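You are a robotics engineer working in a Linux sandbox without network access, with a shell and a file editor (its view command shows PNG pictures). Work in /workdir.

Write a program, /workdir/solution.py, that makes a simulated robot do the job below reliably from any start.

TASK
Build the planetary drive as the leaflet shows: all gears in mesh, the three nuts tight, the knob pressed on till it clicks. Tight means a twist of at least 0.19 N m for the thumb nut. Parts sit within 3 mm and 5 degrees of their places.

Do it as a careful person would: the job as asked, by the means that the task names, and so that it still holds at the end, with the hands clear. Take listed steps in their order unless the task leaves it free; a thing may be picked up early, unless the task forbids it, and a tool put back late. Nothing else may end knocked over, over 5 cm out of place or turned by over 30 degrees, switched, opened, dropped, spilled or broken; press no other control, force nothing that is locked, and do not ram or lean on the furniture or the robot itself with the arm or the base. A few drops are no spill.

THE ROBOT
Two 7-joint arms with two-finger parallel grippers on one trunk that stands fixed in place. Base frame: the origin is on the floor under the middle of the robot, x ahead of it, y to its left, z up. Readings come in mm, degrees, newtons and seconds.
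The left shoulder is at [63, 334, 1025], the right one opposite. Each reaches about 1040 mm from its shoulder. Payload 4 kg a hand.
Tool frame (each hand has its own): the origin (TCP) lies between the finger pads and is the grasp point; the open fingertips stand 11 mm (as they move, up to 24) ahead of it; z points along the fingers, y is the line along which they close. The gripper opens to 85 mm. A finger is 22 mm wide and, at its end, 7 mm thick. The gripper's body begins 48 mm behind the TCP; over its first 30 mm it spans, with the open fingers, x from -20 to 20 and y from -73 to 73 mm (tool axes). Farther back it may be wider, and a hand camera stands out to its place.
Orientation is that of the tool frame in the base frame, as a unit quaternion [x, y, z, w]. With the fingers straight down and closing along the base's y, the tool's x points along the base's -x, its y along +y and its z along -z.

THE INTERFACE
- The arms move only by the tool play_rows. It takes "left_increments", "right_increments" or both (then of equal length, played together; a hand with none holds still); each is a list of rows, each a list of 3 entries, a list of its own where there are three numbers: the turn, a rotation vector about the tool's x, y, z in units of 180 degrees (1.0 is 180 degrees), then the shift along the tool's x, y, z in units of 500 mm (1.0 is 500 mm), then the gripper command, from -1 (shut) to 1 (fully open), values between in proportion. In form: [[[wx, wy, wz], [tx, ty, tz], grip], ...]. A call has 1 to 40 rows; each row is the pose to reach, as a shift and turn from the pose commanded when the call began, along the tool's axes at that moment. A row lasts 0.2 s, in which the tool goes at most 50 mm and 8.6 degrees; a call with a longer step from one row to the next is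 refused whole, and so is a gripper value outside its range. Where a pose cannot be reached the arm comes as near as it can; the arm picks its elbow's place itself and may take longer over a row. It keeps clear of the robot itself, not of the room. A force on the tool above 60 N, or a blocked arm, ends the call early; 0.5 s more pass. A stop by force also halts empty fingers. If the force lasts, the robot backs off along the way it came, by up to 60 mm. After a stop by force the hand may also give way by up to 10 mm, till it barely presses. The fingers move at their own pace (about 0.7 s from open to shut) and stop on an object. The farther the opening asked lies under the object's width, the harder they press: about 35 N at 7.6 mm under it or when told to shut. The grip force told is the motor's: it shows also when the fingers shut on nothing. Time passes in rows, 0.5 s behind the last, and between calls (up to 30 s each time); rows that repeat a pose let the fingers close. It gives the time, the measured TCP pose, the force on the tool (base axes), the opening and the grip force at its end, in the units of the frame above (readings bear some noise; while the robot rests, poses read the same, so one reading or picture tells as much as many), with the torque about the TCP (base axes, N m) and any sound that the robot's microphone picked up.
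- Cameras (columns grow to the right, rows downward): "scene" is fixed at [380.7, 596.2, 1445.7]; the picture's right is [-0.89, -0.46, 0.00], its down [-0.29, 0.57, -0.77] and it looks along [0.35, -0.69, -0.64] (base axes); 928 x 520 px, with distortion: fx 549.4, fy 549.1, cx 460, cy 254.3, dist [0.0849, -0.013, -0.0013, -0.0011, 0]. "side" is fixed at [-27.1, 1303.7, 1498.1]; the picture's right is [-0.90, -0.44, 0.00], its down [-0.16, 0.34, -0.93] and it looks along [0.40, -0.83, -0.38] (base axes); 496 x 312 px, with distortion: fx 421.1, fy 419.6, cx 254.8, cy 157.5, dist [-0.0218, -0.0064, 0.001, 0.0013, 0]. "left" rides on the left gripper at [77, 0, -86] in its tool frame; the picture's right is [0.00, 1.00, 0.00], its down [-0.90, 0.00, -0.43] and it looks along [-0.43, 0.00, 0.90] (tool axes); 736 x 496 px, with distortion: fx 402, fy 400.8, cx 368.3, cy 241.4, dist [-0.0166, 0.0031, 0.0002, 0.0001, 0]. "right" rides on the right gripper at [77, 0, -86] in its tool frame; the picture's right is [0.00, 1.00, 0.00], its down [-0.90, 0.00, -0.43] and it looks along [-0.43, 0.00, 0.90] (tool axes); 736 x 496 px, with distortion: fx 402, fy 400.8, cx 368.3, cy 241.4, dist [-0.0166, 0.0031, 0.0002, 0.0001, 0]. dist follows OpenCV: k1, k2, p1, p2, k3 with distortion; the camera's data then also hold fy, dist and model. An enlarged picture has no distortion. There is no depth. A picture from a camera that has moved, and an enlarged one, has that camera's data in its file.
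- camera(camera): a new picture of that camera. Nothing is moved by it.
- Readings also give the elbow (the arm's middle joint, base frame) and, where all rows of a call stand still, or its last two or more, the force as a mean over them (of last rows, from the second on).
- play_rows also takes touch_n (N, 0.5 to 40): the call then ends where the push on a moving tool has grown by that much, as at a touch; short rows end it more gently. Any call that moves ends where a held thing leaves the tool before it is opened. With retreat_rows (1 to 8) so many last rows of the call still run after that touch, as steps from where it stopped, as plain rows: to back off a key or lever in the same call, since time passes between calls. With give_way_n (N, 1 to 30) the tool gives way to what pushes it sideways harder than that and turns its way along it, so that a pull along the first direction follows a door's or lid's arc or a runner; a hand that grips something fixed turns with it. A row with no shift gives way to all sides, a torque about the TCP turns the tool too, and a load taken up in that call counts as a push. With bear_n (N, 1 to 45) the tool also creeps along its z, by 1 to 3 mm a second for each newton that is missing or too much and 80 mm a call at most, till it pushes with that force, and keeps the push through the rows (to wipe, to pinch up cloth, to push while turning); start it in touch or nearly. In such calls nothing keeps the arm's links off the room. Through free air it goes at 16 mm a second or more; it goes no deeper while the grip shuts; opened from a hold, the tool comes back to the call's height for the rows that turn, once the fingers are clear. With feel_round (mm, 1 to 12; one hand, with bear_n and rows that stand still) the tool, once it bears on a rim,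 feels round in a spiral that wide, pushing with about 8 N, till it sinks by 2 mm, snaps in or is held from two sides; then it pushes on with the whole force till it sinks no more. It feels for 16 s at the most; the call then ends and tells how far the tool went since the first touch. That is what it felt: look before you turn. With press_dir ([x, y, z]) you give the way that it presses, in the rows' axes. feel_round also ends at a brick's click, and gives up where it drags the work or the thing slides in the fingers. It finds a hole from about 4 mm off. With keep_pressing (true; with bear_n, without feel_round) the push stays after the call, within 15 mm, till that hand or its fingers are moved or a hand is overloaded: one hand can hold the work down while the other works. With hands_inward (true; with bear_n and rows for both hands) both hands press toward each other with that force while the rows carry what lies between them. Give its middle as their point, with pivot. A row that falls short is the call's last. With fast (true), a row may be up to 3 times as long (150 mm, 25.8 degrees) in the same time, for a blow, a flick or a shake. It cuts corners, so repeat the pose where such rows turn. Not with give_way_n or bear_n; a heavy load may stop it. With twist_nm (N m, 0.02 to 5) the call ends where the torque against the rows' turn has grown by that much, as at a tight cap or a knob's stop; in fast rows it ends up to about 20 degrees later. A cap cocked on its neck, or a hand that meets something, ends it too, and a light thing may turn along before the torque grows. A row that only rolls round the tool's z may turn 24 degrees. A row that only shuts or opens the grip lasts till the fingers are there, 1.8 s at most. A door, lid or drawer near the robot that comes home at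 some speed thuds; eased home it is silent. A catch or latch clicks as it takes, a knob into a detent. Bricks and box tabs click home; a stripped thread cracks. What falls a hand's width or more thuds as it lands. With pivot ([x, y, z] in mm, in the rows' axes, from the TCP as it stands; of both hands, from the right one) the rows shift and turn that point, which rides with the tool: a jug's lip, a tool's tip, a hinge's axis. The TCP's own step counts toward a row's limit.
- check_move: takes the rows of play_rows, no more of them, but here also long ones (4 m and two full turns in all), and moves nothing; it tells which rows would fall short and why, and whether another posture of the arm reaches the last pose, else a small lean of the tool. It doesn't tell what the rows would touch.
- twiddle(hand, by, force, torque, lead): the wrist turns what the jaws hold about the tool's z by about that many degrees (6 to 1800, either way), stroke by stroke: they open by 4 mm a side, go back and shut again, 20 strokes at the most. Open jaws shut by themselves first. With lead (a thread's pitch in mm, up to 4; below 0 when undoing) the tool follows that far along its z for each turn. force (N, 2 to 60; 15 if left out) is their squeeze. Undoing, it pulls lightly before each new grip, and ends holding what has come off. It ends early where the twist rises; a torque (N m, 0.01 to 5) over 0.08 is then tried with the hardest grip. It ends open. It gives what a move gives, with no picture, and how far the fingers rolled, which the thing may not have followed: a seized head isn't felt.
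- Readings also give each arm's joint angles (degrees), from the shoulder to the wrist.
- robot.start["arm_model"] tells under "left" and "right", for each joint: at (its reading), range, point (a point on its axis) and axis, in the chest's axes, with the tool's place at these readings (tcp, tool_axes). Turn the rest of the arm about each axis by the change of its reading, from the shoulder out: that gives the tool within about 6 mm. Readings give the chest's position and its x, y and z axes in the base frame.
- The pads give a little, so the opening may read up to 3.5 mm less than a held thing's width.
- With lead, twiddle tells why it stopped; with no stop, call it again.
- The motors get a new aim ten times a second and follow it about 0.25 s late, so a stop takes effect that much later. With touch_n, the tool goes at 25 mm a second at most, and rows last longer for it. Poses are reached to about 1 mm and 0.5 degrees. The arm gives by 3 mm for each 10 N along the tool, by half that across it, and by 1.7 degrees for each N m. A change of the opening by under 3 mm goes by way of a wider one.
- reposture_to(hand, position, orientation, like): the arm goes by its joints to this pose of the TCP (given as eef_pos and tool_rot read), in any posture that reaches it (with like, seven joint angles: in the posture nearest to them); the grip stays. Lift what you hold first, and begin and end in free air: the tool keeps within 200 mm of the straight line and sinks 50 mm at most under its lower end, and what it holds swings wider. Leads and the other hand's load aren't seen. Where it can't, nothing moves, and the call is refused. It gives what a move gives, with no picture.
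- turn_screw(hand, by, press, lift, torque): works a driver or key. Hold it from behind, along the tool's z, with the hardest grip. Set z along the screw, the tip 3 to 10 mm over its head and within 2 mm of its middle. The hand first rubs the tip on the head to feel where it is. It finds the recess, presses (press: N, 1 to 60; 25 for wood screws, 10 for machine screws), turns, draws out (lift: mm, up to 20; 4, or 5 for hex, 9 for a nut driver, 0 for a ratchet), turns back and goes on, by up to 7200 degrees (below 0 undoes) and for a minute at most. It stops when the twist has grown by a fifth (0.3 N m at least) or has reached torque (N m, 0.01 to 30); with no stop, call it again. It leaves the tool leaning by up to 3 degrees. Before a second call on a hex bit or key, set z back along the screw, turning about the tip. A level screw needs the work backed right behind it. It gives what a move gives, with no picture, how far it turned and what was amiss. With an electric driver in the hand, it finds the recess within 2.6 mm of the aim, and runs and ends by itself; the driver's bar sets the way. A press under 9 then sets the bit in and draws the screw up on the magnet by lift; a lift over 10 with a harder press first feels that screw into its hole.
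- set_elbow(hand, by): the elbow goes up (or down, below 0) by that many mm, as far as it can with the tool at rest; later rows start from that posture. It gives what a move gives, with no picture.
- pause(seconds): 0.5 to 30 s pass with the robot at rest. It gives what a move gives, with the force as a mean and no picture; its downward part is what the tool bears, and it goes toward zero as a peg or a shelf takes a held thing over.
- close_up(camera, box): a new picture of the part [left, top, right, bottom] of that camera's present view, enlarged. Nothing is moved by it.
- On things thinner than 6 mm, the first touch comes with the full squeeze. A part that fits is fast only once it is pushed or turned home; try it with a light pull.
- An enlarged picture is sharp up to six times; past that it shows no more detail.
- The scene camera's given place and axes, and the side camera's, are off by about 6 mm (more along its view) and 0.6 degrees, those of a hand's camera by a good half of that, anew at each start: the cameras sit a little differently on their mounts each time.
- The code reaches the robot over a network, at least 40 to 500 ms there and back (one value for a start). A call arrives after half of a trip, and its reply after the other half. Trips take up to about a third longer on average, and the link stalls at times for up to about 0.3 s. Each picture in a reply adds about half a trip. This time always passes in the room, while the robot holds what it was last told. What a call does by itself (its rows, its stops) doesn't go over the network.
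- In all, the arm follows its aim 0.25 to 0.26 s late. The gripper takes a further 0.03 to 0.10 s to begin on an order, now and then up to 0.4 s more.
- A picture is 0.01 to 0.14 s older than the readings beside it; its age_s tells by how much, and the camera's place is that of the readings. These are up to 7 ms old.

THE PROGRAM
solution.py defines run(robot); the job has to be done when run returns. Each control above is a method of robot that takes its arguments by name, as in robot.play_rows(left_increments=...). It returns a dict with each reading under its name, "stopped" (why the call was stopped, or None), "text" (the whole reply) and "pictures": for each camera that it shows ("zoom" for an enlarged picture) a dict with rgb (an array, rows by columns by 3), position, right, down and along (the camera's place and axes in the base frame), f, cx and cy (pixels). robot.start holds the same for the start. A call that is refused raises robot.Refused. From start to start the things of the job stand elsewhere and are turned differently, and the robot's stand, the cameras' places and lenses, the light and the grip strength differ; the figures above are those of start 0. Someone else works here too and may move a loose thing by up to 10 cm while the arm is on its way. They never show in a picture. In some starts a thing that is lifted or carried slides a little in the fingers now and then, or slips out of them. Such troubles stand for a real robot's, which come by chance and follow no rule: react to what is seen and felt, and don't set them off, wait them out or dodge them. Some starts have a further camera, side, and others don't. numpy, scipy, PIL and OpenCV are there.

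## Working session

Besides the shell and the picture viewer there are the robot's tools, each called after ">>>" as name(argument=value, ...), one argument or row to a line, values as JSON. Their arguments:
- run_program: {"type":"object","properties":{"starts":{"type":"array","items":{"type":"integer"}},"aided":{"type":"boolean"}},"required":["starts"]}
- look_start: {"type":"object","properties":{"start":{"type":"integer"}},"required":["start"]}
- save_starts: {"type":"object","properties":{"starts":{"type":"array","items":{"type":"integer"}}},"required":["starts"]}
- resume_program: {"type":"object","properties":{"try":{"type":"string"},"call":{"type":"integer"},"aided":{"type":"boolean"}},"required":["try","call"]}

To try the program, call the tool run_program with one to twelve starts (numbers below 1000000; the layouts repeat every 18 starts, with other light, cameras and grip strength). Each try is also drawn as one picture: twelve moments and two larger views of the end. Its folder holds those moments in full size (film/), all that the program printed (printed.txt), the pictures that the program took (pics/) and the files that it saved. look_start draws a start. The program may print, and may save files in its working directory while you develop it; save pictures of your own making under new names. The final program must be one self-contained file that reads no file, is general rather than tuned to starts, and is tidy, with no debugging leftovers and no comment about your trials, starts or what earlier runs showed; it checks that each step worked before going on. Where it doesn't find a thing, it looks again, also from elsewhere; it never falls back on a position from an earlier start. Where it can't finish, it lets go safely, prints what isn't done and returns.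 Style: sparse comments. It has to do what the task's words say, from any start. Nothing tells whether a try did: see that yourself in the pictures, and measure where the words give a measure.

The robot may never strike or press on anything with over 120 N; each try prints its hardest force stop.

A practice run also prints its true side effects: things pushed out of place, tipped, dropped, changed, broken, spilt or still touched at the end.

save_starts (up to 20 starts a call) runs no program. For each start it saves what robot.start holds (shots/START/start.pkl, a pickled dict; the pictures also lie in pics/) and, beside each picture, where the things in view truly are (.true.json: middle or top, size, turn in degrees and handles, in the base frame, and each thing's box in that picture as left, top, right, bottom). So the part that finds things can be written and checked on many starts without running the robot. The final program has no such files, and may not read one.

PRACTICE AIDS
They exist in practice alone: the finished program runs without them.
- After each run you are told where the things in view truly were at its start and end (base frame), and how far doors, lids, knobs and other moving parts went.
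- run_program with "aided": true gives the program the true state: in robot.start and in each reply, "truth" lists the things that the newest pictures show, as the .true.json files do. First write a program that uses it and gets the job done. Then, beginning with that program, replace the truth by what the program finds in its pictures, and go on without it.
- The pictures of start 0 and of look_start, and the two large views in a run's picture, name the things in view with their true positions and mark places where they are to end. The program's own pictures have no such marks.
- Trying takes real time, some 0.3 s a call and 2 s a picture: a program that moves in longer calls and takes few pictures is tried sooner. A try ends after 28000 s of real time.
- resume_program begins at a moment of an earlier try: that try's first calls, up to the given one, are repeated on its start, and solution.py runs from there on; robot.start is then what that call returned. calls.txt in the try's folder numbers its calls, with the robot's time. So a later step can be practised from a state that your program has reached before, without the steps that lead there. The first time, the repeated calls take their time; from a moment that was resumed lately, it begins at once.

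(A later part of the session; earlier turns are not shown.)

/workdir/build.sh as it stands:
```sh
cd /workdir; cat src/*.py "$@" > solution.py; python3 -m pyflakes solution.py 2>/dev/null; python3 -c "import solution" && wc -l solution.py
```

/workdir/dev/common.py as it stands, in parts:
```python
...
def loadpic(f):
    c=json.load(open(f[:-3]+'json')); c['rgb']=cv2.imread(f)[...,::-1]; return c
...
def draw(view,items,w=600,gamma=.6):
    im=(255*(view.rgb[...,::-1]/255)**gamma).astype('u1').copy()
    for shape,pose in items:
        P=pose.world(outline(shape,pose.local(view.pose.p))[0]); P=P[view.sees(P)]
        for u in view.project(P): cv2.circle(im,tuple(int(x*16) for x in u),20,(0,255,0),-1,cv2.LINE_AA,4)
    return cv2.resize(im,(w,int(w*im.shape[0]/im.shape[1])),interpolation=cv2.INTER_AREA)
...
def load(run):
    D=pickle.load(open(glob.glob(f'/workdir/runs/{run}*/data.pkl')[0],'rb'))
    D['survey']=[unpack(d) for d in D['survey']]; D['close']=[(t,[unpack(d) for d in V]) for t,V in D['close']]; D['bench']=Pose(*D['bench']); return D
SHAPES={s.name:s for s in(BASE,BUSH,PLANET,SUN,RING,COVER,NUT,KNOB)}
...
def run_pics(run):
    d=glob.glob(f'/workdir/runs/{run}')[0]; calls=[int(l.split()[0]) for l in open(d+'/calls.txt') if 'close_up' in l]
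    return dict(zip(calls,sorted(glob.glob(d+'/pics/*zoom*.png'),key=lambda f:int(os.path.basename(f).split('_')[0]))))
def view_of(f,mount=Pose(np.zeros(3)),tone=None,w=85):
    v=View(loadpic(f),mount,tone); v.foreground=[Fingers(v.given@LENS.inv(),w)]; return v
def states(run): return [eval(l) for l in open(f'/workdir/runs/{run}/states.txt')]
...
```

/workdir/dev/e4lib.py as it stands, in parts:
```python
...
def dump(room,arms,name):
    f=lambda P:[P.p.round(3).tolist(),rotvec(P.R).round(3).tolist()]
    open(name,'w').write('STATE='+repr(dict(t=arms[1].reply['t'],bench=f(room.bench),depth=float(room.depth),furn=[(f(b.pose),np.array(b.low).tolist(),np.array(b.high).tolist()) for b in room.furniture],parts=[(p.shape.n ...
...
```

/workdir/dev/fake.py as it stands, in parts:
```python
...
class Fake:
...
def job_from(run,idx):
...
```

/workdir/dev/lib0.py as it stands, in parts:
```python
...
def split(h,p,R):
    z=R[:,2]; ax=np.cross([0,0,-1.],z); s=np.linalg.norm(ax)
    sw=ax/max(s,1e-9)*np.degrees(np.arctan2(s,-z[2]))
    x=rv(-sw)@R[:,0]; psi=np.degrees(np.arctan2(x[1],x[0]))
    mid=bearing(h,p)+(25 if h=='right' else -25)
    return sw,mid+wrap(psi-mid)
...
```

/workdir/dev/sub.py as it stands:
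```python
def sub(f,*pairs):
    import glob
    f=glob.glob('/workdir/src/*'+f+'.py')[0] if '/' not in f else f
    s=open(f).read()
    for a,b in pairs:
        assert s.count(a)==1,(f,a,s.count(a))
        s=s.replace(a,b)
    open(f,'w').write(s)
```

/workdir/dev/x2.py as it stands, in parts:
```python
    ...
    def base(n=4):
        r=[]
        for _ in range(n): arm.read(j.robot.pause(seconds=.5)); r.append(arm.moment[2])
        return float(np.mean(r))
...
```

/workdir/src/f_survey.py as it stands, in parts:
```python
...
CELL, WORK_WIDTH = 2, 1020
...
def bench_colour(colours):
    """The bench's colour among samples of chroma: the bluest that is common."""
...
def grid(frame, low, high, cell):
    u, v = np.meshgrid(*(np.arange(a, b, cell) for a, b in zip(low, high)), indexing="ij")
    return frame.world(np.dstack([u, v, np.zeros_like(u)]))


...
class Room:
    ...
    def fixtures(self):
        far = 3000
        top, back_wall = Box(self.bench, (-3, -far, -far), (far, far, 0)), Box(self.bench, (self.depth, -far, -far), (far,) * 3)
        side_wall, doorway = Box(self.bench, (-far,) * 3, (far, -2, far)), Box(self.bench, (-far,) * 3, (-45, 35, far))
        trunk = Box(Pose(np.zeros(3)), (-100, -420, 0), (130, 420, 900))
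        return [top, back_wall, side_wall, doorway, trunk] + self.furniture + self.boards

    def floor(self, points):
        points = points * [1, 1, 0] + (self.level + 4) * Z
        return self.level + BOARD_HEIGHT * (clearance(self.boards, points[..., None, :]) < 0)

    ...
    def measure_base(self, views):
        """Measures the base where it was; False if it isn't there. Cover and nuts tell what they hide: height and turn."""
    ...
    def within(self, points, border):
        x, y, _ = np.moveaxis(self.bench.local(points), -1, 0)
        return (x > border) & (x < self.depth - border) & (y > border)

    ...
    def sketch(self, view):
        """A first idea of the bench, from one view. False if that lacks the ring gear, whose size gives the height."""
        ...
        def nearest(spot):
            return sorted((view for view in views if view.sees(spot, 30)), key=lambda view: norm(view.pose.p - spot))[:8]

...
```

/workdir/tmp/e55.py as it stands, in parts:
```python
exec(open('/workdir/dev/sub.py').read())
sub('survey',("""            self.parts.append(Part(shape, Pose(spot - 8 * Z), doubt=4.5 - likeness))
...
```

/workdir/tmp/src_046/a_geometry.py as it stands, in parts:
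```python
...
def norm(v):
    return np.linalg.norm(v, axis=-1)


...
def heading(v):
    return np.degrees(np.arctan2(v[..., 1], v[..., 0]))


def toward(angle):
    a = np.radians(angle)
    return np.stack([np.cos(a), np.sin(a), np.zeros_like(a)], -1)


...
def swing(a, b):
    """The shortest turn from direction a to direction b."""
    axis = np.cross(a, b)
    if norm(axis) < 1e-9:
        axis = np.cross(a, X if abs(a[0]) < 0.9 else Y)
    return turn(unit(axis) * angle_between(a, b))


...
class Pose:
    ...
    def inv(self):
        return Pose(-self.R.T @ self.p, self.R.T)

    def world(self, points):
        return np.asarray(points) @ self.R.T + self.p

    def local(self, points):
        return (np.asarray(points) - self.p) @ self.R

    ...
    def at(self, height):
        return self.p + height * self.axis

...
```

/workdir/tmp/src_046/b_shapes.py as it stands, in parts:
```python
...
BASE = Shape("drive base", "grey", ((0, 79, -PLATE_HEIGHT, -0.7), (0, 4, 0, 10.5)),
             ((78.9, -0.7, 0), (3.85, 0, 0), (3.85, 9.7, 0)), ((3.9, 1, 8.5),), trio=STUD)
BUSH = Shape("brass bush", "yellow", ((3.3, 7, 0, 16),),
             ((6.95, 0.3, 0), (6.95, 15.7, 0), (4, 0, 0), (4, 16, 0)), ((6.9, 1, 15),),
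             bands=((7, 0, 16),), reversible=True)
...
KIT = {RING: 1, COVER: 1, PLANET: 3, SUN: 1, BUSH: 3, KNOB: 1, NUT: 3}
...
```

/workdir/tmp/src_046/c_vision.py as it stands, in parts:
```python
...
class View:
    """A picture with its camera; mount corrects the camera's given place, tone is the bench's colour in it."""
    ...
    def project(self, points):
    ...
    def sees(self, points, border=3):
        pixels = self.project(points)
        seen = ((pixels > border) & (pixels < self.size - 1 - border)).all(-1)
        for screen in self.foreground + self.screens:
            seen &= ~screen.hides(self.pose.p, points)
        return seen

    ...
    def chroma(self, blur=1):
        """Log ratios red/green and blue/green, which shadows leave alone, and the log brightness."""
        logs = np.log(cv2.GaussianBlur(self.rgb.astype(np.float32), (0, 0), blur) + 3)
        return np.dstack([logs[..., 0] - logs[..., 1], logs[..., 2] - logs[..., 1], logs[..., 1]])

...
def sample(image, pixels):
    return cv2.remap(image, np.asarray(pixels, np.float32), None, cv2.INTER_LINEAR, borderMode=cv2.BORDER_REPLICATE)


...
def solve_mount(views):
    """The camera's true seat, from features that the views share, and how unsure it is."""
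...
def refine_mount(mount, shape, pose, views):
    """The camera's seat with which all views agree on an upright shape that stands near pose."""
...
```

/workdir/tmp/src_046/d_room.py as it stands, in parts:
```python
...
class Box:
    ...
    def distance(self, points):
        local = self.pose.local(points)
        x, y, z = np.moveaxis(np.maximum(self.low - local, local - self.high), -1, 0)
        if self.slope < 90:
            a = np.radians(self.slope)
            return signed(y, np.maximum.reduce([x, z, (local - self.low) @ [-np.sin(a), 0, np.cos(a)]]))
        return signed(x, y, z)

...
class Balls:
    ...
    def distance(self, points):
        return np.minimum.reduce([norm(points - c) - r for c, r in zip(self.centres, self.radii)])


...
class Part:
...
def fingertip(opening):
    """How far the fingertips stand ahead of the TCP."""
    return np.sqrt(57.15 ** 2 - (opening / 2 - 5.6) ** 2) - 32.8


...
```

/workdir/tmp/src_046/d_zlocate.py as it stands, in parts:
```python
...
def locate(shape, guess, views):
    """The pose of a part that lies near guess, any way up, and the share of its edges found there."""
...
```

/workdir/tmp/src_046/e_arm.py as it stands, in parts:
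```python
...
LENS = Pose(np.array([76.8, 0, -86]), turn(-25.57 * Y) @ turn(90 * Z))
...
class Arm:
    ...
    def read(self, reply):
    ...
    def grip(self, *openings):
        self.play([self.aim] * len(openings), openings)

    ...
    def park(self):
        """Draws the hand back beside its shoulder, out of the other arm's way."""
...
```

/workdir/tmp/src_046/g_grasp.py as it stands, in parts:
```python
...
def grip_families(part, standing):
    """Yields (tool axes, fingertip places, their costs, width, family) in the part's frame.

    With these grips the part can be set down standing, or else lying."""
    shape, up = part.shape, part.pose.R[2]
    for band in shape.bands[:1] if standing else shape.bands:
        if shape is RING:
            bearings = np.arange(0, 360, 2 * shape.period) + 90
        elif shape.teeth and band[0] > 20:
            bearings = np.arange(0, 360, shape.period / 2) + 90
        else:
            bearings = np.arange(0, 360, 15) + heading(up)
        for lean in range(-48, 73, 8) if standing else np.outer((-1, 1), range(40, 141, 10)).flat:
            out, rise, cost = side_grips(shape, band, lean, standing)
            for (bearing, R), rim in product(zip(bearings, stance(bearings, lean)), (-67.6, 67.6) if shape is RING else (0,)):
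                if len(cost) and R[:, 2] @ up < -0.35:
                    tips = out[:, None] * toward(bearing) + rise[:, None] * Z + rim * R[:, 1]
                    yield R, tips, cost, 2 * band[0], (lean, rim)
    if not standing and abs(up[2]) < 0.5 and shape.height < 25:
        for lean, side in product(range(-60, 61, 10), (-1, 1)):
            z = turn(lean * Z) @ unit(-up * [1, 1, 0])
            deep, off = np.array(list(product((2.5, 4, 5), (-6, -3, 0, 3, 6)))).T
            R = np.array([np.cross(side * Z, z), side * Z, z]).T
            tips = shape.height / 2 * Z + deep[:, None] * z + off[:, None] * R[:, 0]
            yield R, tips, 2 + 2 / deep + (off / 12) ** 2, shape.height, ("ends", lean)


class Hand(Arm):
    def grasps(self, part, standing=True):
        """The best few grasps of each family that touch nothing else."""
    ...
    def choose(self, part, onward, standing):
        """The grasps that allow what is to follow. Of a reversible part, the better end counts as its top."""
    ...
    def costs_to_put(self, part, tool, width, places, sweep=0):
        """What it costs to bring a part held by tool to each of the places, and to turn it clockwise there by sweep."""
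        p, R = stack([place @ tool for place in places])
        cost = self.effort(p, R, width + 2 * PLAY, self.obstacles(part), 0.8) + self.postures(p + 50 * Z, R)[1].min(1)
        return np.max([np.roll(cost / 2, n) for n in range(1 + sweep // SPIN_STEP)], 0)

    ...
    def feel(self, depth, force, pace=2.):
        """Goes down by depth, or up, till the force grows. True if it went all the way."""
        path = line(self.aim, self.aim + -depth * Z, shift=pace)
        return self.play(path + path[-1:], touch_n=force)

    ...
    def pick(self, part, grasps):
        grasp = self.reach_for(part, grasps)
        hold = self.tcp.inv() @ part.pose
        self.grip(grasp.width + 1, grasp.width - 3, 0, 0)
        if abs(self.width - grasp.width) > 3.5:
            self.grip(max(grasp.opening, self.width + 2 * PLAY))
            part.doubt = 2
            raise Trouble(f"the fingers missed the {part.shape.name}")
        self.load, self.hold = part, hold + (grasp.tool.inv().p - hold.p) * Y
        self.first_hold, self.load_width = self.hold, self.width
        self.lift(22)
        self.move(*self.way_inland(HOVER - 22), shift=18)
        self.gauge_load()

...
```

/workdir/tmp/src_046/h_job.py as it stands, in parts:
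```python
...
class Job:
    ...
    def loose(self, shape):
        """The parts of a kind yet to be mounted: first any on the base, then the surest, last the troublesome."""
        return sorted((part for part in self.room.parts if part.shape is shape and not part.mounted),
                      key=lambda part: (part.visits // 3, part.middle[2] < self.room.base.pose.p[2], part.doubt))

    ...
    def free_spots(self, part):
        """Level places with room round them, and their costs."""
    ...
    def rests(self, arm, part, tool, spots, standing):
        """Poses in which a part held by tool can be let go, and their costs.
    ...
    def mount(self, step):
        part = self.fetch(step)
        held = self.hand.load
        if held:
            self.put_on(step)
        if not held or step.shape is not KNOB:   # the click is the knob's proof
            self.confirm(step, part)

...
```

```bash
cd /workdir && cat > dev/rebuild.py <<'EOF'
exec(open('/workdir/dev/fake.py').read())
def rebuild(run):
    d=f'/workdir/runs/{run}'; n=int(run.split('start')[1]); j=Job(Fake(n)); m=j.room
    F=sorted(glob.glob(d+'/pics/*.png'),key=lambda f:int(os.path.basename(f).split('_')[0])); F=[f for f in F if '/000_' not in f]
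    m.sketch(View(loadpic(F[0]))); first=min(i for i,f in enumerate(F) if 'zoom' in f); V=[]; j.hands=[]
    for a in j.arms:
        W=[view_of(f) for f in F[1:first] if a.side in os.path.basename(f)]
        if not W: continue
        j.hands.append(a); a.mount,_=solve_mount(W[:6]); cells=grid(m.bench,(0,0),(m.depth,WORK_WIDTH),8)
        a.tone=bench_colour(np.vstack([sample(v.chroma(),v.project(cells))[v.sees(cells)] for v in W[:6]]))
        for v in W: v.pose,v.tone=v.given@a.mount,a.tone
        a.W=W; V+=W
    for f in(m.find_edges,m.find_base,m.find_edges,m.furnish,j.take_stock): f(V)
    for k,a in enumerate(j.hands[::-1]):
        C=[view_of(f,a.mount,a.tone) for f in F[first+6*k:first+6*k+6]]; m.measure_base(C[:2]); m.measure_base(C[2:])
        a.mount=refine_mount(a.mount,BASE,m.base.pose,a.W+C[2:]); a.C=C[2:]
    m.measure_base(j.hands[-1].C)
    for a in j.arms: a.park()
    return j
EOF
cat > tmp/t43.py <<'EOF'
exec(open('/workdir/dev/rebuild.py').read())
run='046_start315'; j=rebuild(run); m=j.room; a=j.arms[1]; P=run_pics(run); print(m.level,a.mount.p)
for b in m.furniture[2:3]+m.boards: print(b.pose.world([b.low,b.high]).round(1).tolist(),round(b.pose.yaw,1))
vw=lambda c:view_of(P[c],a.mount,a.tone); ims=[]
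for cs,g in(((88,90,92),95),((108,110,112),120),((206,208,210),None)):
    V=[vw(c) for c in cs]; pose,s=locate(BUSH,Pose(np.array([837,-354,m.level])),V); print(pose.at(8),round(pose.tilt),round(heading(pose.axis)),round(s,2))
    if g:
        T=vw(g).given@LENS.inv()+-60*Z; print(' tool',T.p,T.R.T.round(2).tolist(),'tip',T.at(fingertip(14)),'part in tool',T.local(pose.at(8)))
        ims.append(draw(vw(g),[(BUSH,pose)],400))
    part=Part(BUSH,pose); m.parts=[p for p in m.parts if norm(p.middle-part.middle)>20]+[part]
    for st in(True,False):
        G=sorted(a.grasps(part,st),key=lambda g:g.cost); print(' ',st,len(G),[(round(float(g.cost),1),g.opening,*g.tool.local(8*Z).round(1).tolist()) for g in G[:4]])
pickle.dump((m.bench,m.depth,m.furniture,m.boards,[(p.shape.name,p.pose,p.doubt,p.mounted) for p in m.parts],a.mount,a.tone),open('tmp/r315.pkl','wb'))
EOF
python3 tmp/t43.py
```

```text
740.9581404515719 [  0.9    1.34 -12.02]
[[845.3, -439.5, 741.0], [1039.3, -15.5, 1011.0]] 0.0
[[597.3, -95.5, 741.0], [817.3, 164.5, 749.0]] 0.0
[[597.3, -583.5, 741.0], [817.3, -323.5, 749.0]] 0.0
[ 836.98 -353.89  747.31] 90 -7 0.72
 tool [ 828.42 -352.4   770.3 ] [[-0.94, 0.12, -0.31], [0.13, 0.99, -0.0], [0.31, -0.04, -0.95]] tip [ 836.   -353.43  747.2 ] part in tool [-1.02 -0.33 24.56]
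  True 0 []
  False 18 [(2.0, 24, 4.3, 0.0, 23.1), (3.0, 18, 3.5, 0.0, 21.9), (3.2, 24, 1.3, 0.0, 23.7), (3.3, 24, -4.3, 0.0, 23.1)]
[ 838.31 -352.73  747.54] 90 -6 0.72
 tool [ 829.8  -351.42  770.43] [[-0.95, 0.09, -0.3], [0.1, 1.0, 0.0], [0.3, -0.02, -0.96]] tip [ 836.99 -352.02  747.19] part in tool [-1.43 -0.57 24.41]
  True 0 []
  False 18 [(2.0, 24, 5.4, 0.0, 22.2), (3.0, 18, 5.4, 0.0, 22.2), (3.3, 24, 2.2, -0.0, 24.1), (3.3, 24, -5.4, 0.0, 22.2)]
[ 839.39 -358.95  747.76] 90 102 0.73
  True 0 []
  False 0 []
```

```bash
cd /workdir && cat > tmp/t44.py <<'EOF'
exec(open('/workdir/dev/fake.py').read())
j=Job(Fake(9)); m=j.room; m.bench,m.depth,m.furniture,m.boards,PS,_,_=pickle.load(open('tmp/r315.pkl','rb')); m.parts=[Part(SHAPES[n],p,d,k) for n,p,d,k in PS]; m.base=m.parts[0]; j.hands=j.arms
for a in j.arms: a.park()
a=j.arms[1]; part=m.parts[-1]; real=part.pose
def best(pose,full=False):
    out=[]
    for st in(True,False):
        part.pose=pose; spots=j.free_spots(part) if full else None
        def onward(arm,g):
            if not full: return 0
            places,cost=j.rests(arm,part,g.tool,spots,st); return np.min(cost+arm.costs_to_put(part,g.tool,g.width,places))
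        G=sorted(a.choose(part,onward,st),key=lambda g:g.cost)
        out.append(G and f'{G[0].width:.0f}/{fingertip(G[0].width)-G[0].tool.local(8*Z)[2]:.1f}' or '-')
    return ','.join(out)
lying=lambda x,h:Pose(np.array([x,-356,m.level+6.8])-8*toward(h),swing(Z,toward(h)))
print('real',best(real,True),'first',best(lying(837,-7),True))
for h in range(0,180,15):
    ext=8*abs(np.cos(np.radians(h)))+5*abs(np.sin(np.radians(h)))
    print(h,[best(lying(x,h)) for x in (846-ext,832,819+ext)])
print('standing',[best(Pose(np.array([x,-356,m.level]))) for x in(839,832,824)])
EOF
python3 tmp/t44.py; cat > tmp/e56.py <<'EOF'
exec(open('/workdir/dev/sub.py').read())
sub('grasp',("product((2.5, 4, 5), (-6, -3, 0, 3, 6))","product(np.arange(-3, 5.1), np.arange(-8, 8.1))"),("2 + 2 / deep + (off / 12) ** 2","2.4 + (1 - deep / 5) ** 2 + (off / 12) ** 2"),
("""        hold = self.tcp.inv() @ part.pose
        self.grip(""","""        if part.pose.tilt > 60 and part.shape.radius < 10:   # a thin roller must be gripped right down at its bed
            self.feel(4, 2, 0.7)
        hold = self.tcp.inv() @ part.pose
        self.grip("""))
EOF
python3 tmp/e56.py; python3 tmp/t44.py
```

```text
real -,- first 14/0.7,14/2.3
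0 ['14/0.7,14/2.4', '-,14/2.1', '-,14/2.7']
15 ['14/0.7,14/0.5', '-,14/1.6', '-,14/4.5']
30 ['-,14/-0.3', '-,14/3.7', '-,14/3.1']
45 ['-,14/-0.9', '-,14/4.4', '-,-']
60 ['-,-', '-,-', '-,-']
75 ['-,16/2.5', '-,16/2.5', '-,-']
90 ['-,16/2.5', '-,16/2.5', '-,16/4.0']
105 ['-,-', '-,16/2.5', '-,-']
120 ['-,-', '-,-', '-,-']
135 ['-,14/-0.9', '-,14/4.4', '-,-']
150 ['-,14/-0.3', '-,14/3.7', '-,14/3.1']
165 ['14/0.7,14/0.5', '-,14/1.6', '-,14/4.5']
standing ['14/3.2,14/-2.7', '14/3.2,-', '14/4.1,-']
real -,16/0.0 first 14/0.7,14/2.3
0 ['14/0.7,14/2.4', '-,14/2.1', '-,14/2.7']
15 ['14/0.7,14/0.5', '-,14/1.6', '-,14/4.5']
30 ['-,14/-0.3', '-,14/3.7', '-,14/3.1']
45 ['-,14/-0.9', '-,14/4.4', '-,-']
60 ['-,16/-1.0', '-,16/4.0', '-,16/-3.0']
75 ['-,16/2.0', '-,16/3.0', '-,16/3.0']
90 ['-,16/1.0', '-,16/2.0', '-,16/3.0']
105 ['-,16/-1.0', '-,16/3.0', '-,16/3.0']
120 ['-,16/-1.0', '-,16/4.0', '-,16/-3.0']
135 ['-,14/-0.9', '-,14/4.4', '-,-']
150 ['-,14/-0.3', '-,14/3.7', '-,14/3.1']
165 ['14/0.7,14/0.5', '-,14/1.6', '-,14/4.5']
standing ['14/3.2,14/-2.7', '14/3.2,-', '14/4.1,-']
```

```bash
cd /workdir && cat > tmp/t45.py <<'EOF'
exec(open('/workdir/dev/fake.py').read())
rng=np.random.default_rng(0); T={}
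for d in sorted(glob.glob('/workdir/runs/0[34]*_start*/states.txt')):
    S=eval(open(d).readline())
    if S['done']==0: T[int(d.split('start')[1].split('/')[0])%18]=(d.split('/')[3],S['call'])
n=bad=0
for rep in range(3):
  for k,(run,call) in sorted(T.items()):
    j=job_from(run,call); m=j.room
    for shape,c in KIT.items():
        for p in j.loose(shape)[c:]: m.parts.remove(p)
    for p in m.parts: p.doubt=0
    for part in m.parts[1:]:
        if part.shape.radius>30: continue
        home=part.pose
        for _ in range(50):
            q=home.p+rng.uniform(30,100)*toward(rng.uniform(0,360)); q[2]=m.floor(q); r=part.shape.radius
            if m.within(q,r+4) and np.ptp(m.floor(q+r*toward(np.arange(0,360,45))))==0 and min(o.distance(q+5*Z) for o in m.furniture+m.parts if o is not part)>r+2: break
        else: continue
        n+=1; ok=False
        for a in j.nearest(q):
            part.pose=Pose(q)
            if a.grasps(part): ok=True; break
        if not ok:
            near=sorted(((round(float(o.distance(q+5*Z)-r)),getattr(getattr(o,'shape',0),'name',i)) for i,o in enumerate(m.fixtures[1:]+m.parts) if o is not part),key=lambda x:x[0])[:2]
            bad+=1; print(k,part.shape.name,m.bench.local(q).round(),near,flush=True)
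        part.pose=home
  print(n,bad,flush=True)
EOF
nohup python3 tmp/t45.py > tmp/t45.txt 2>&1 &
cd /workdir; echo "STEPS=STEPS[:3]" > dev/three.py; sh build.sh dev/trace.py dev/three.py
```

```text
2223 solution.py
```

>>> run_program(
  starts=[315,9,117,135,27,18],
  aided=true,
)

```text
start 315: the program ran to its end; ended at 541 s after 236 calls; force stops 0; side effects: none; picture: runs/047_start315/film.png
truly, at the start (base frame, mm): drive base middle [660.0, -206.0, 783.0], turned 16.0 degrees; brass bush middle [837.0, -354.0, 746.0], turned -97.0 degrees; planet gear middle [956.0, 71.0, 747.0], turned 65.0 degrees; brass bush middle [562.0, -521.0, 748.0], turned -58.0 degrees; planet gear middle [552.0, 61.0, 747.0], turned 47.0 degrees; brass bush middle [721.0, -605.0, 748.0], turned -20.0 degrees; planet gear middle [581.0, -30.0, 752.0], turned 58.0 degrees; sun gear middle [661.0, -347.0, 770.0], turned -107.0 degrees; ring gear middle [735.0, -12.0, 755.0], turned -90.0 degrees; gear cover middle [742.0, -510.0, 756.0], turned -90.0 degrees; thumb nut middle [618.0, -453.0, 755.0], turned -60.0 degrees; thumb nut middle [548.0, -338.0, 747.0], turned -96.0 degrees; thumb nut middle [733.0, -365.0, 755.0], turned -179.0 degrees; hand knob middle [521.0, -198.0, 750.0], turned -149.0 degrees; ring gear board middle [707.0, 35.0, 744.0], turned -90.0 degrees
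truly, at the end (base frame, mm): drive base middle [660.0, -206.0, 783.0], turned 16.0 degrees; brass bush middle [649.0, -167.0, 806.0], turned 154.0 degrees; planet gear middle [956.0, 71.0, 747.0], turned 65.0 degrees; brass bush middle [632.0, -235.0, 806.0], turned -44.0 degrees; planet gear middle [552.0, 61.0, 747.0], turned 47.0 degrees; brass bush middle [699.0, -216.0, 806.0], turned -16.0 degrees; planet gear middle [581.0, -30.0, 752.0], turned 58.0 degrees; sun gear middle [661.0, -347.0, 770.0], turned -107.0 degrees; ring gear middle [735.0, -12.0, 755.0], turned -90.0 degrees; gear cover middle [742.0, -510.0, 756.0], turned -90.0 degrees; thumb nut middle [618.0, -453.0, 755.0], turned -60.0 degrees; thumb nut middle [548.0, -338.0, 747.0], turned -96.0 degrees; thumb nut middle [733.0, -365.0, 755.0], turned -179.0 degrees; hand knob middle [521.0, -198.0, 750.0], turned -149.0 degrees; sun gear board middle [707.0, -455.0, 744.0], turned -90.0 degrees; rack jaw middle [670.0, 440.0, 817.0], turned 90.0 degrees
truly, parts that move: door turns from 0 (shut) to 100 (open) degrees: 0 at the start, 0 to 0 on the way, 0 at the end
The planetary drive is built.

start 9: the program ran to its end; ended at 495 s after 236 calls; force stops 0; side effects: none; picture: runs/047_start9/film.png
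truly, at the start (base frame, mm): drive base middle [660.0, -206.0, 783.0], turned 16.0 degrees; brass bush middle [837.0, -354.0, 746.0], turned -97.0 degrees; planet gear middle [956.0, 71.0, 747.0], turned 65.0 degrees; brass bush middle [562.0, -521.0, 748.0], turned -58.0 degrees; planet gear middle [552.0, 61.0, 747.0], turned 47.0 degrees; brass bush middle [721.0, -605.0, 748.0], turned -20.0 degrees; planet gear middle [581.0, -30.0, 752.0], turned 58.0 degrees; sun gear middle [661.0, -347.0, 770.0], turned -107.0 degrees; ring gear middle [735.0, -12.0, 755.0], turned -90.0 degrees; gear cover middle [742.0, -510.0, 756.0], turned -90.0 degrees; thumb nut middle [618.0, -453.0, 755.0], turned -60.0 degrees; thumb nut middle [548.0, -338.0, 747.0], turned -96.0 degrees; thumb nut middle [733.0, -365.0, 755.0], turned -179.0 degrees; hand knob middle [521.0, -198.0, 750.0], turned -149.0 degrees; sun gear board middle [707.0, -455.0, 744.0], turned -90.0 degrees; ring gear board middle [707.0, 35.0, 744.0], turned -90.0 degrees
truly, at the end (base frame, mm): drive base middle [660.0, -206.0, 783.0], turned 16.0 degrees; brass bush middle [700.0, -216.0, 806.0], turned 168.0 degrees; planet gear middle [956.0, 71.0, 747.0], turned 65.0 degrees; brass bush middle [631.0, -235.0, 806.0], turned -63.0 degrees; planet gear middle [552.0, 61.0, 747.0], turned 47.0 degrees; brass bush middle [649.0, -167.0, 806.0], turned -15.0 degrees; planet gear middle [581.0, -30.0, 752.0], turned 58.0 degrees; sun gear middle [661.0, -347.0, 770.0], turned -107.0 degrees; ring gear middle [735.0, -12.0, 755.0], turned -90.0 degrees; gear cover middle [742.0, -510.0, 756.0], turned -90.0 degrees; thumb nut middle [618.0, -453.0, 755.0], turned -60.0 degrees; thumb nut middle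 [548.0, -338.0, 747.0], turned -96.0 degrees; thumb nut middle [733.0, -365.0, 755.0], turned -179.0 degrees; hand knob middle [521.0, -198.0, 750.0], turned -149.0 degrees; knurled nut middle [636.0, 450.0, 830.0], turned -90.0 degrees; sun gear board middle [707.0, -455.0, 744.0], turned -90.0 degrees
The planetary drive is built.

start 117: the program ran to its end; ended at 485 s after 237 calls; force stops 0; side effects: none; picture: runs/047_start117/film.png
truly, at the start (base frame, mm): drive base middle [660.0, -206.0, 783.0], turned 16.0 degrees; brass bush middle [837.0, -354.0, 746.0], turned -97.0 degrees; planet gear middle [956.0, 71.0, 747.0], turned 65.0 degrees; brass bush middle [562.0, -521.0, 748.0], turned -58.0 degrees; planet gear middle [552.0, 61.0, 747.0], turned 47.0 degrees; brass bush middle [721.0, -605.0, 748.0], turned -20.0 degrees; planet gear middle [581.0, -30.0, 752.0], turned 58.0 degrees; sun gear middle [661.0, -347.0, 770.0], turned -107.0 degrees; ring gear middle [735.0, -12.0, 755.0], turned -90.0 degrees; gear cover middle [742.0, -510.0, 756.0], turned -90.0 degrees; thumb nut middle [618.0, -453.0, 755.0], turned -60.0 degrees; thumb nut middle [548.0, -338.0, 747.0], turned -96.0 degrees; thumb nut middle [733.0, -365.0, 755.0], turned -179.0 degrees; hand knob middle [521.0, -198.0, 750.0], turned -149.0 degrees; knurled nut middle [636.0, 450.0, 830.0], turned -90.0 degrees; shaft bracket middle [677.0, 450.0, 823.0], turned -90.0 degrees
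truly, at the end (base frame, mm): drive base middle [660.0, -206.0, 783.0], turned 16.0 degrees; brass bush middle [699.0, -216.0, 806.0], turned -159.0 degrees; planet gear middle [956.0, 71.0, 747.0], turned 65.0 degrees; brass bush middle [631.0, -235.0, 806.0], turned -64.0 degrees; planet gear middle [552.0, 61.0, 747.0], turned 47.0 degrees; brass bush middle [649.0, -167.0, 806.0], turned -21.0 degrees; planet gear middle [581.0, -30.0, 752.0], turned 58.0 degrees; sun gear middle [661.0, -347.0, 770.0], turned -107.0 degrees; ring gear middle [735.0, -12.0, 755.0], turned -90.0 degrees; gear cover middle [742.0, -510.0, 756.0], turned -90.0 degrees; thumb nut middle [618.0, -453.0, 755.0], turned -60.0 degrees; thumb nut middle [548.0, -338.0, 747.0], turned -96.0 degrees; thumb nut middle [733.0, -365.0, 755.0], turned -179.0 degrees; hand knob middle [521.0, -198.0, 750.0], turned -149.0 degrees; knurled nut middle [636.0, 450.0, 830.0], turned -90.0 degrees; sun gear board middle [707.0, -455.0, 744.0], turned -90.0 degrees
The planetary drive is built.

start 135: the program ran to its end; ended at 507 s after 226 calls; force stops 0; side effects: none; picture: runs/047_start135/film.png
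truly, at the start (base frame, mm): drive base middle [660.0, -206.0, 783.0], turned 16.0 degrees; brass bush middle [837.0, -354.0, 746.0], turned -97.0 degrees; planet gear middle [956.0, 71.0, 747.0], turned 65.0 degrees; brass bush middle [562.0, -521.0, 748.0], turned -58.0 degrees; planet gear middle [552.0, 61.0, 747.0], turned 47.0 degrees; brass bush middle [721.0, -605.0, 748.0], turned -20.0 degrees; planet gear middle [581.0, -30.0, 752.0], turned 58.0 degrees; sun gear middle [661.0, -347.0, 770.0], turned -107.0 degrees; ring gear middle [735.0, -12.0, 755.0], turned -90.0 degrees; gear cover middle [742.0, -510.0, 756.0], turned -90.0 degrees; thumb nut middle [618.0, -453.0, 755.0], turned -60.0 degrees; thumb nut middle [548.0, -338.0, 747.0], turned -96.0 degrees; thumb nut middle [733.0, -365.0, 755.0], turned -179.0 degrees; hand knob middle [521.0, -198.0, 750.0], turned -149.0 degrees; ring gear board middle [707.0, 35.0, 744.0], turned -90.0 degrees; new pinion middle [677.0, 260.0, 754.0], turned -90.0 degrees
truly, at the end (base frame, mm): drive base middle [660.0, -206.0, 783.0], turned 16.0 degrees; brass bush middle [699.0, -217.0, 806.0], turned 142.0 degrees; planet gear middle [956.0, 71.0, 747.0], turned 65.0 degrees; brass bush middle [632.0, -235.0, 806.0], turned -53.0 degrees; planet gear middle [552.0, 61.0, 747.0], turned 47.0 degrees; brass bush middle [649.0, -167.0, 806.0], turned -28.0 degrees; planet gear middle [581.0, -30.0, 752.0], turned 58.0 degrees; sun gear middle [661.0, -347.0, 770.0], turned -107.0 degrees; ring gear middle [735.0, -12.0, 755.0], turned -90.0 degrees; gear cover middle [742.0, -510.0, 756.0], turned -90.0 degrees; thumb nut middle [618.0, -453.0, 755.0], turned -60.0 degrees; thumb nut middle [548.0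, -338.0, 747.0], turned -96.0 degrees; thumb nut middle [733.0, -365.0, 755.0], turned -179.0 degrees; hand knob middle [521.0, -198.0, 750.0], turned -149.0 degrees; knurled nut middle [636.0, 450.0, 830.0], turned -90.0 degrees; sun gear board middle [707.0, -455.0, 744.0], turned -90.0 degrees
truly, parts that move: door turns from 0 (shut) to 100 (open) degrees: 0 at the start, 0 to 0 on the way, 0 at the end
The planetary drive is built.

start 27: the program ran to its end; ended at 581 s after 294 calls; force stops 0; side effects: none; picture: runs/047_start27/film.png
truly, at the start (base frame, mm): drive base middle [660.0, -206.0, 783.0], turned 16.0 degrees; brass bush middle [837.0, -354.0, 746.0], turned -97.0 degrees; planet gear middle [956.0, 71.0, 747.0], turned 65.0 degrees; brass bush middle [562.0, -521.0, 748.0], turned -58.0 degrees; planet gear middle [552.0, 61.0, 747.0], turned 47.0 degrees; brass bush middle [721.0, -605.0, 748.0], turned -20.0 degrees; planet gear middle [581.0, -30.0, 752.0], turned 58.0 degrees; sun gear middle [661.0, -347.0, 770.0], turned -107.0 degrees; ring gear middle [735.0, -12.0, 755.0], turned -90.0 degrees; gear cover middle [742.0, -510.0, 756.0], turned -90.0 degrees; thumb nut middle [618.0, -453.0, 755.0], turned -60.0 degrees; thumb nut middle [548.0, -338.0, 747.0], turned -96.0 degrees; thumb nut middle [733.0, -365.0, 755.0], turned -179.0 degrees; hand knob middle [521.0, -198.0, 750.0], turned -149.0 degrees; ring gear board middle [707.0, 35.0, 744.0], turned -90.0 degrees; sun gear board middle [707.0, -455.0, 744.0], turned -90.0 degrees
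truly, at the end (base frame, mm): drive base middle [660.0, -206.0, 783.0], turned 16.0 degrees; brass bush middle [699.0, -216.0, 806.0], turned -52.0 degrees; planet gear middle [956.0, 71.0, 747.0], turned 65.0 degrees; brass bush middle [631.0, -235.0, 806.0], turned -44.0 degrees; planet gear middle [552.0, 61.0, 747.0], turned 47.0 degrees; brass bush middle [649.0, -167.0, 806.0], turned -22.0 degrees; planet gear middle [581.0, -30.0, 752.0], turned 58.0 degrees; sun gear middle [661.0, -347.0, 770.0], turned -107.0 degrees; ring gear middle [735.0, -12.0, 755.0], turned -90.0 degrees; gear cover middle [742.0, -510.0, 756.0], turned -90.0 degrees; thumb nut middle [618.0, -453.0, 755.0], turned -60.0 degrees; thumb nut middle [548.0, -338.0, 747.0], turned -96.0 degrees; thumb nut middle [733.0, -365.0, 755.0], turned -179.0 degrees; hand knob middle [521.0, -198.0, 750.0], turned -149.0 degrees; knurled nut middle [636.0, 450.0, 830.0], turned -90.0 degrees; sun gear board middle [707.0, -455.0, 744.0], turned -90.0 degrees
Setback: the fingers missed the brass bush.
Setback: no brass bush lies where one seemed to.
The planetary drive is built.

start 18: the program ran to its end; ended at 577 s after 318 calls; force stops 0; side effects: none; picture: runs/047_start18/film.png
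truly, at the start (base frame, mm): drive base middle [721.0, -102.0, 783.0], turned -83.0 degrees; brass bush middle [656.0, -514.0, 746.0], turned -176.0 degrees; planet gear middle [600.0, 239.0, 755.0], turned 155.0 degrees; brass bush middle [566.0, -261.0, 748.0], turned 59.0 degrees; planet gear middle [578.0, -40.0, 747.0], turned -94.0 degrees; brass bush middle [535.0, -207.0, 748.0], turned -119.0 degrees; planet gear middle [880.0, 164.0, 747.0], turned 167.0 degrees; sun gear middle [528.0, -470.0, 762.0], turned -45.0 degrees; ring gear middle [723.0, 95.0, 755.0], turned -86.0 degrees; gear cover middle [759.0, -443.0, 756.0], turned -73.0 degrees; thumb nut middle [696.0, -319.0, 755.0], turned -129.0 degrees; thumb nut middle [566.0, -149.0, 747.0], turned -112.0 degrees; thumb nut middle [561.0, -304.0, 747.0], turned -90.0 degrees; hand knob middle [583.0, 144.0, 758.0], turned 143.0 degrees; sun gear board middle [706.0, -369.0, 744.0], turned -90.0 degrees; ring gear board middle [692.0, 140.0, 744.0], turned -86.0 degrees
truly, at the end (base frame, mm): drive base middle [721.0, -102.0, 783.0], turned -83.0 degrees; brass bush middle [761.0, -98.0, 806.0], turned 167.0 degrees; planet gear middle [600.0, 239.0, 755.0], turned 155.0 degrees; brass bush middle [696.0, -69.0, 806.0], turned 66.0 degrees; planet gear middle [578.0, -40.0, 747.0], turned -94.0 degrees; brass bush middle [705.0, -139.0, 806.0], turned -98.0 degrees; planet gear middle [880.0, 164.0, 747.0], turned 167.0 degrees; sun gear middle [528.0, -470.0, 762.0], turned -45.0 degrees; ring gear middle [723.0, 95.0, 755.0], turned -86.0 degrees; gear cover middle [759.0, -443.0, 756.0], turned -73.0 degrees; thumb nut middle [696.0, -319.0, 755.0], turned -129.0 degrees; thumb nut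 middle [566.0, -149.0, 747.0], turned -112.0 degrees; thumb nut middle [561.0, -304.0, 747.0], turned -90.0 degrees; hand knob middle [583.0, 144.0, 758.0], turned 143.0 degrees; knurled nut middle [636.0, 550.0, 830.0], turned -90.0 degrees; rack jaw middle [670.0, 540.0, 817.0], turned 90.0 degrees
The planetary drive is built.
```

```bash
cd /workdir && sh build.sh; grep -h -B2 -A3 "touch_n': 2}" runs/047*/trace.txt | grep -E "touch_n': 2}|load|reach" | cut -c1-130; grep -B4 -A6 "missed" runs/047_start27/trace.txt | cut -c1-130; grep -h -E "elbow|OOR|REPOS|PRESS" runs/047*/trace.txt | cut -c1-150; cat tmp/t45.txt
```

```text
2118 solution.py
232 c111   reach right brass bush lean -32 world 58 cost 11.59 glance 0.88 ()
234 c112      {'touch_n': 2} STOP [ 815.1 -351.9  763.5] [0.8 0.5 0.6] 24.6
241 c117   load [ 0.13 -0.33 -1.73] [ 0.88 -0.   -0.55] [0.77, 0.77] 0.82 12.6
251 c107   reach right brass bush lean -32 world 58 cost 11.71 glance 0.89 ()
253 c108      {'touch_n': 2} STOP [ 815.8 -351.4  762.7] [0.7 0.6 1. ] 23.8
260 c113   load [ 1.58 -0.17 -1.45] [ 0.65 -0.   -0.41] [0.71, 0.71] 0.83 12.9
313 c163   reach right brass bush lean 50 world 42 cost 10.14 glance 0.91 ()
315 c164      {'touch_n': 2} STOP [ 656.  -500.8  765.3] [ 1.  -0.5  1.6] 24.4
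322 c169   load [-0.94  0.08  0.85] [ 0.45 -0.    0.53] [0.88, 0.88] 0.88 12.7
362 c189   reach right brass bush lean 72 world 11 cost 8.77 glance 0.74 ()
364 c190      {'touch_n': 2} STOP [ 613.6 -391.6  773.4] [-0.6  0.6  0.8] 24.3
371 c195   load [-0.25  0.08  0.35] [-0.72 -8.02 -2.25] [0.4, 0.4] 0.7 12.8
273 c138   reach right brass bush lean 72 world 20 cost 12.57 glance 0.92 ()
274 c139      {'touch_n': 2} STOP [ 824.7 -353.2  766.2] [-0.6  0.   1. ] 24.2
282 c144   load [-1.9  -0.43  2.4 ] [-0.06 -0.73 -0.18] [0.75, 0.75] 0.89 12.9
328 c143   reach right brass bush lean 72 world 18 cost 11.06 glance 0.92 ()
331 c144      {'touch_n': 2}  [ 825.7 -353.1  768.1] [ 0.  -0.2  0.5] 24.1
339 c149   load [ 0.84 -0.08  1.64] [ 0.04 -4.02  0.18] [0.63, 0.63] 0.89 12.8
259 c119   reach right brass bush lean -32 world 58 cost 12.02 glance 0.86 ()
261 c120      {'touch_n': 2} STOP [ 816.3 -351.1  762.7] [0.2 0.5 0.5] 24.2
269 c125   load [ 1.98 -0.32 -2.27] [ 1.52  3.   -0.96] [0.7, 0.7] 0.86 13.0
440 c225 STEP 2 brass bush
447 c229   locate brass bush 2 [ 562.3  -520.68  740.65] tilt 0 0.77
460 c234      {'touch_n': 5}  [ 562.4 -521.9  769.8] [-0.2 -1.3 -0.1] 24.2
460 c234   reach right brass bush lean 16 world 16 cost 1.28 glance 0.93 ()
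463 c236 !! carry_out the fingers missed the brass bush
463 c236 recover
468 c238 STEP 2 brass bush
476 c243   inspect right [-0.07 -0.29 -0.09] -0.0 0.65 0.65
483 c247   locate brass bush 2 [ 545.31 -509.46  756.04] tilt 68 0.0
492 c249   locate brass bush 3 [ 553.07 -514.07  754.47] tilt 29 0.0
503 c255 spot [('bush', 546, -575, 2.8)]
220 c105    elbow right 6 [ 4. 14. -6.] [   4.   53.   27.  105. -141.   36.  136.] [   2.   52.   23.  105. -142.   34.  140.]
71 c28    elbow left 11 [-1. 10. -7.] [-91.  36. -95. 107.  36.  79.  48.] [-91.  34. -93. 106.  35.  78.  49.]
216 c92    elbow left 18 [  5.  22. -19.] [ -89.   43. -102.  106.   42.   86.   98.] [-90.  39. -99. 106.  39.  83. 103.]
237 c101    elbow right 6 [  5.  18. -11.] [  10.   56.   36.  105. -138.   40.  128.] [   7.   54.   32.  105. -139.   38.  132.]
144 c71    elbow right 18 [ 1. 13. -6.] [  43.   35.   46.  124. -137.   32.  127.] [  41.   33.   43.  124. -138.   29.  129.]
245 c123    elbow right 6 [ 4. 10. -7.] [  10.   56.   36.  105. -137.   41.  127.] [   8.   54.   34.  105. -138.   39.  130.]
6 thumb nut [418. 168.   0.] [(9, 'brass bush'), (25, 6)]
198 1
396 1
594 1
```

```bash
cd /workdir && sh build.sh && wc -l solution.py && python3 -c "import ast;ast.parse(open('solution.py').read())" && grep -n "open(\|truth\|debug\|TODO\|imwrite\|pickle" solution.py | head
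```

```text
2118 solution.py
2118 solution.py
```

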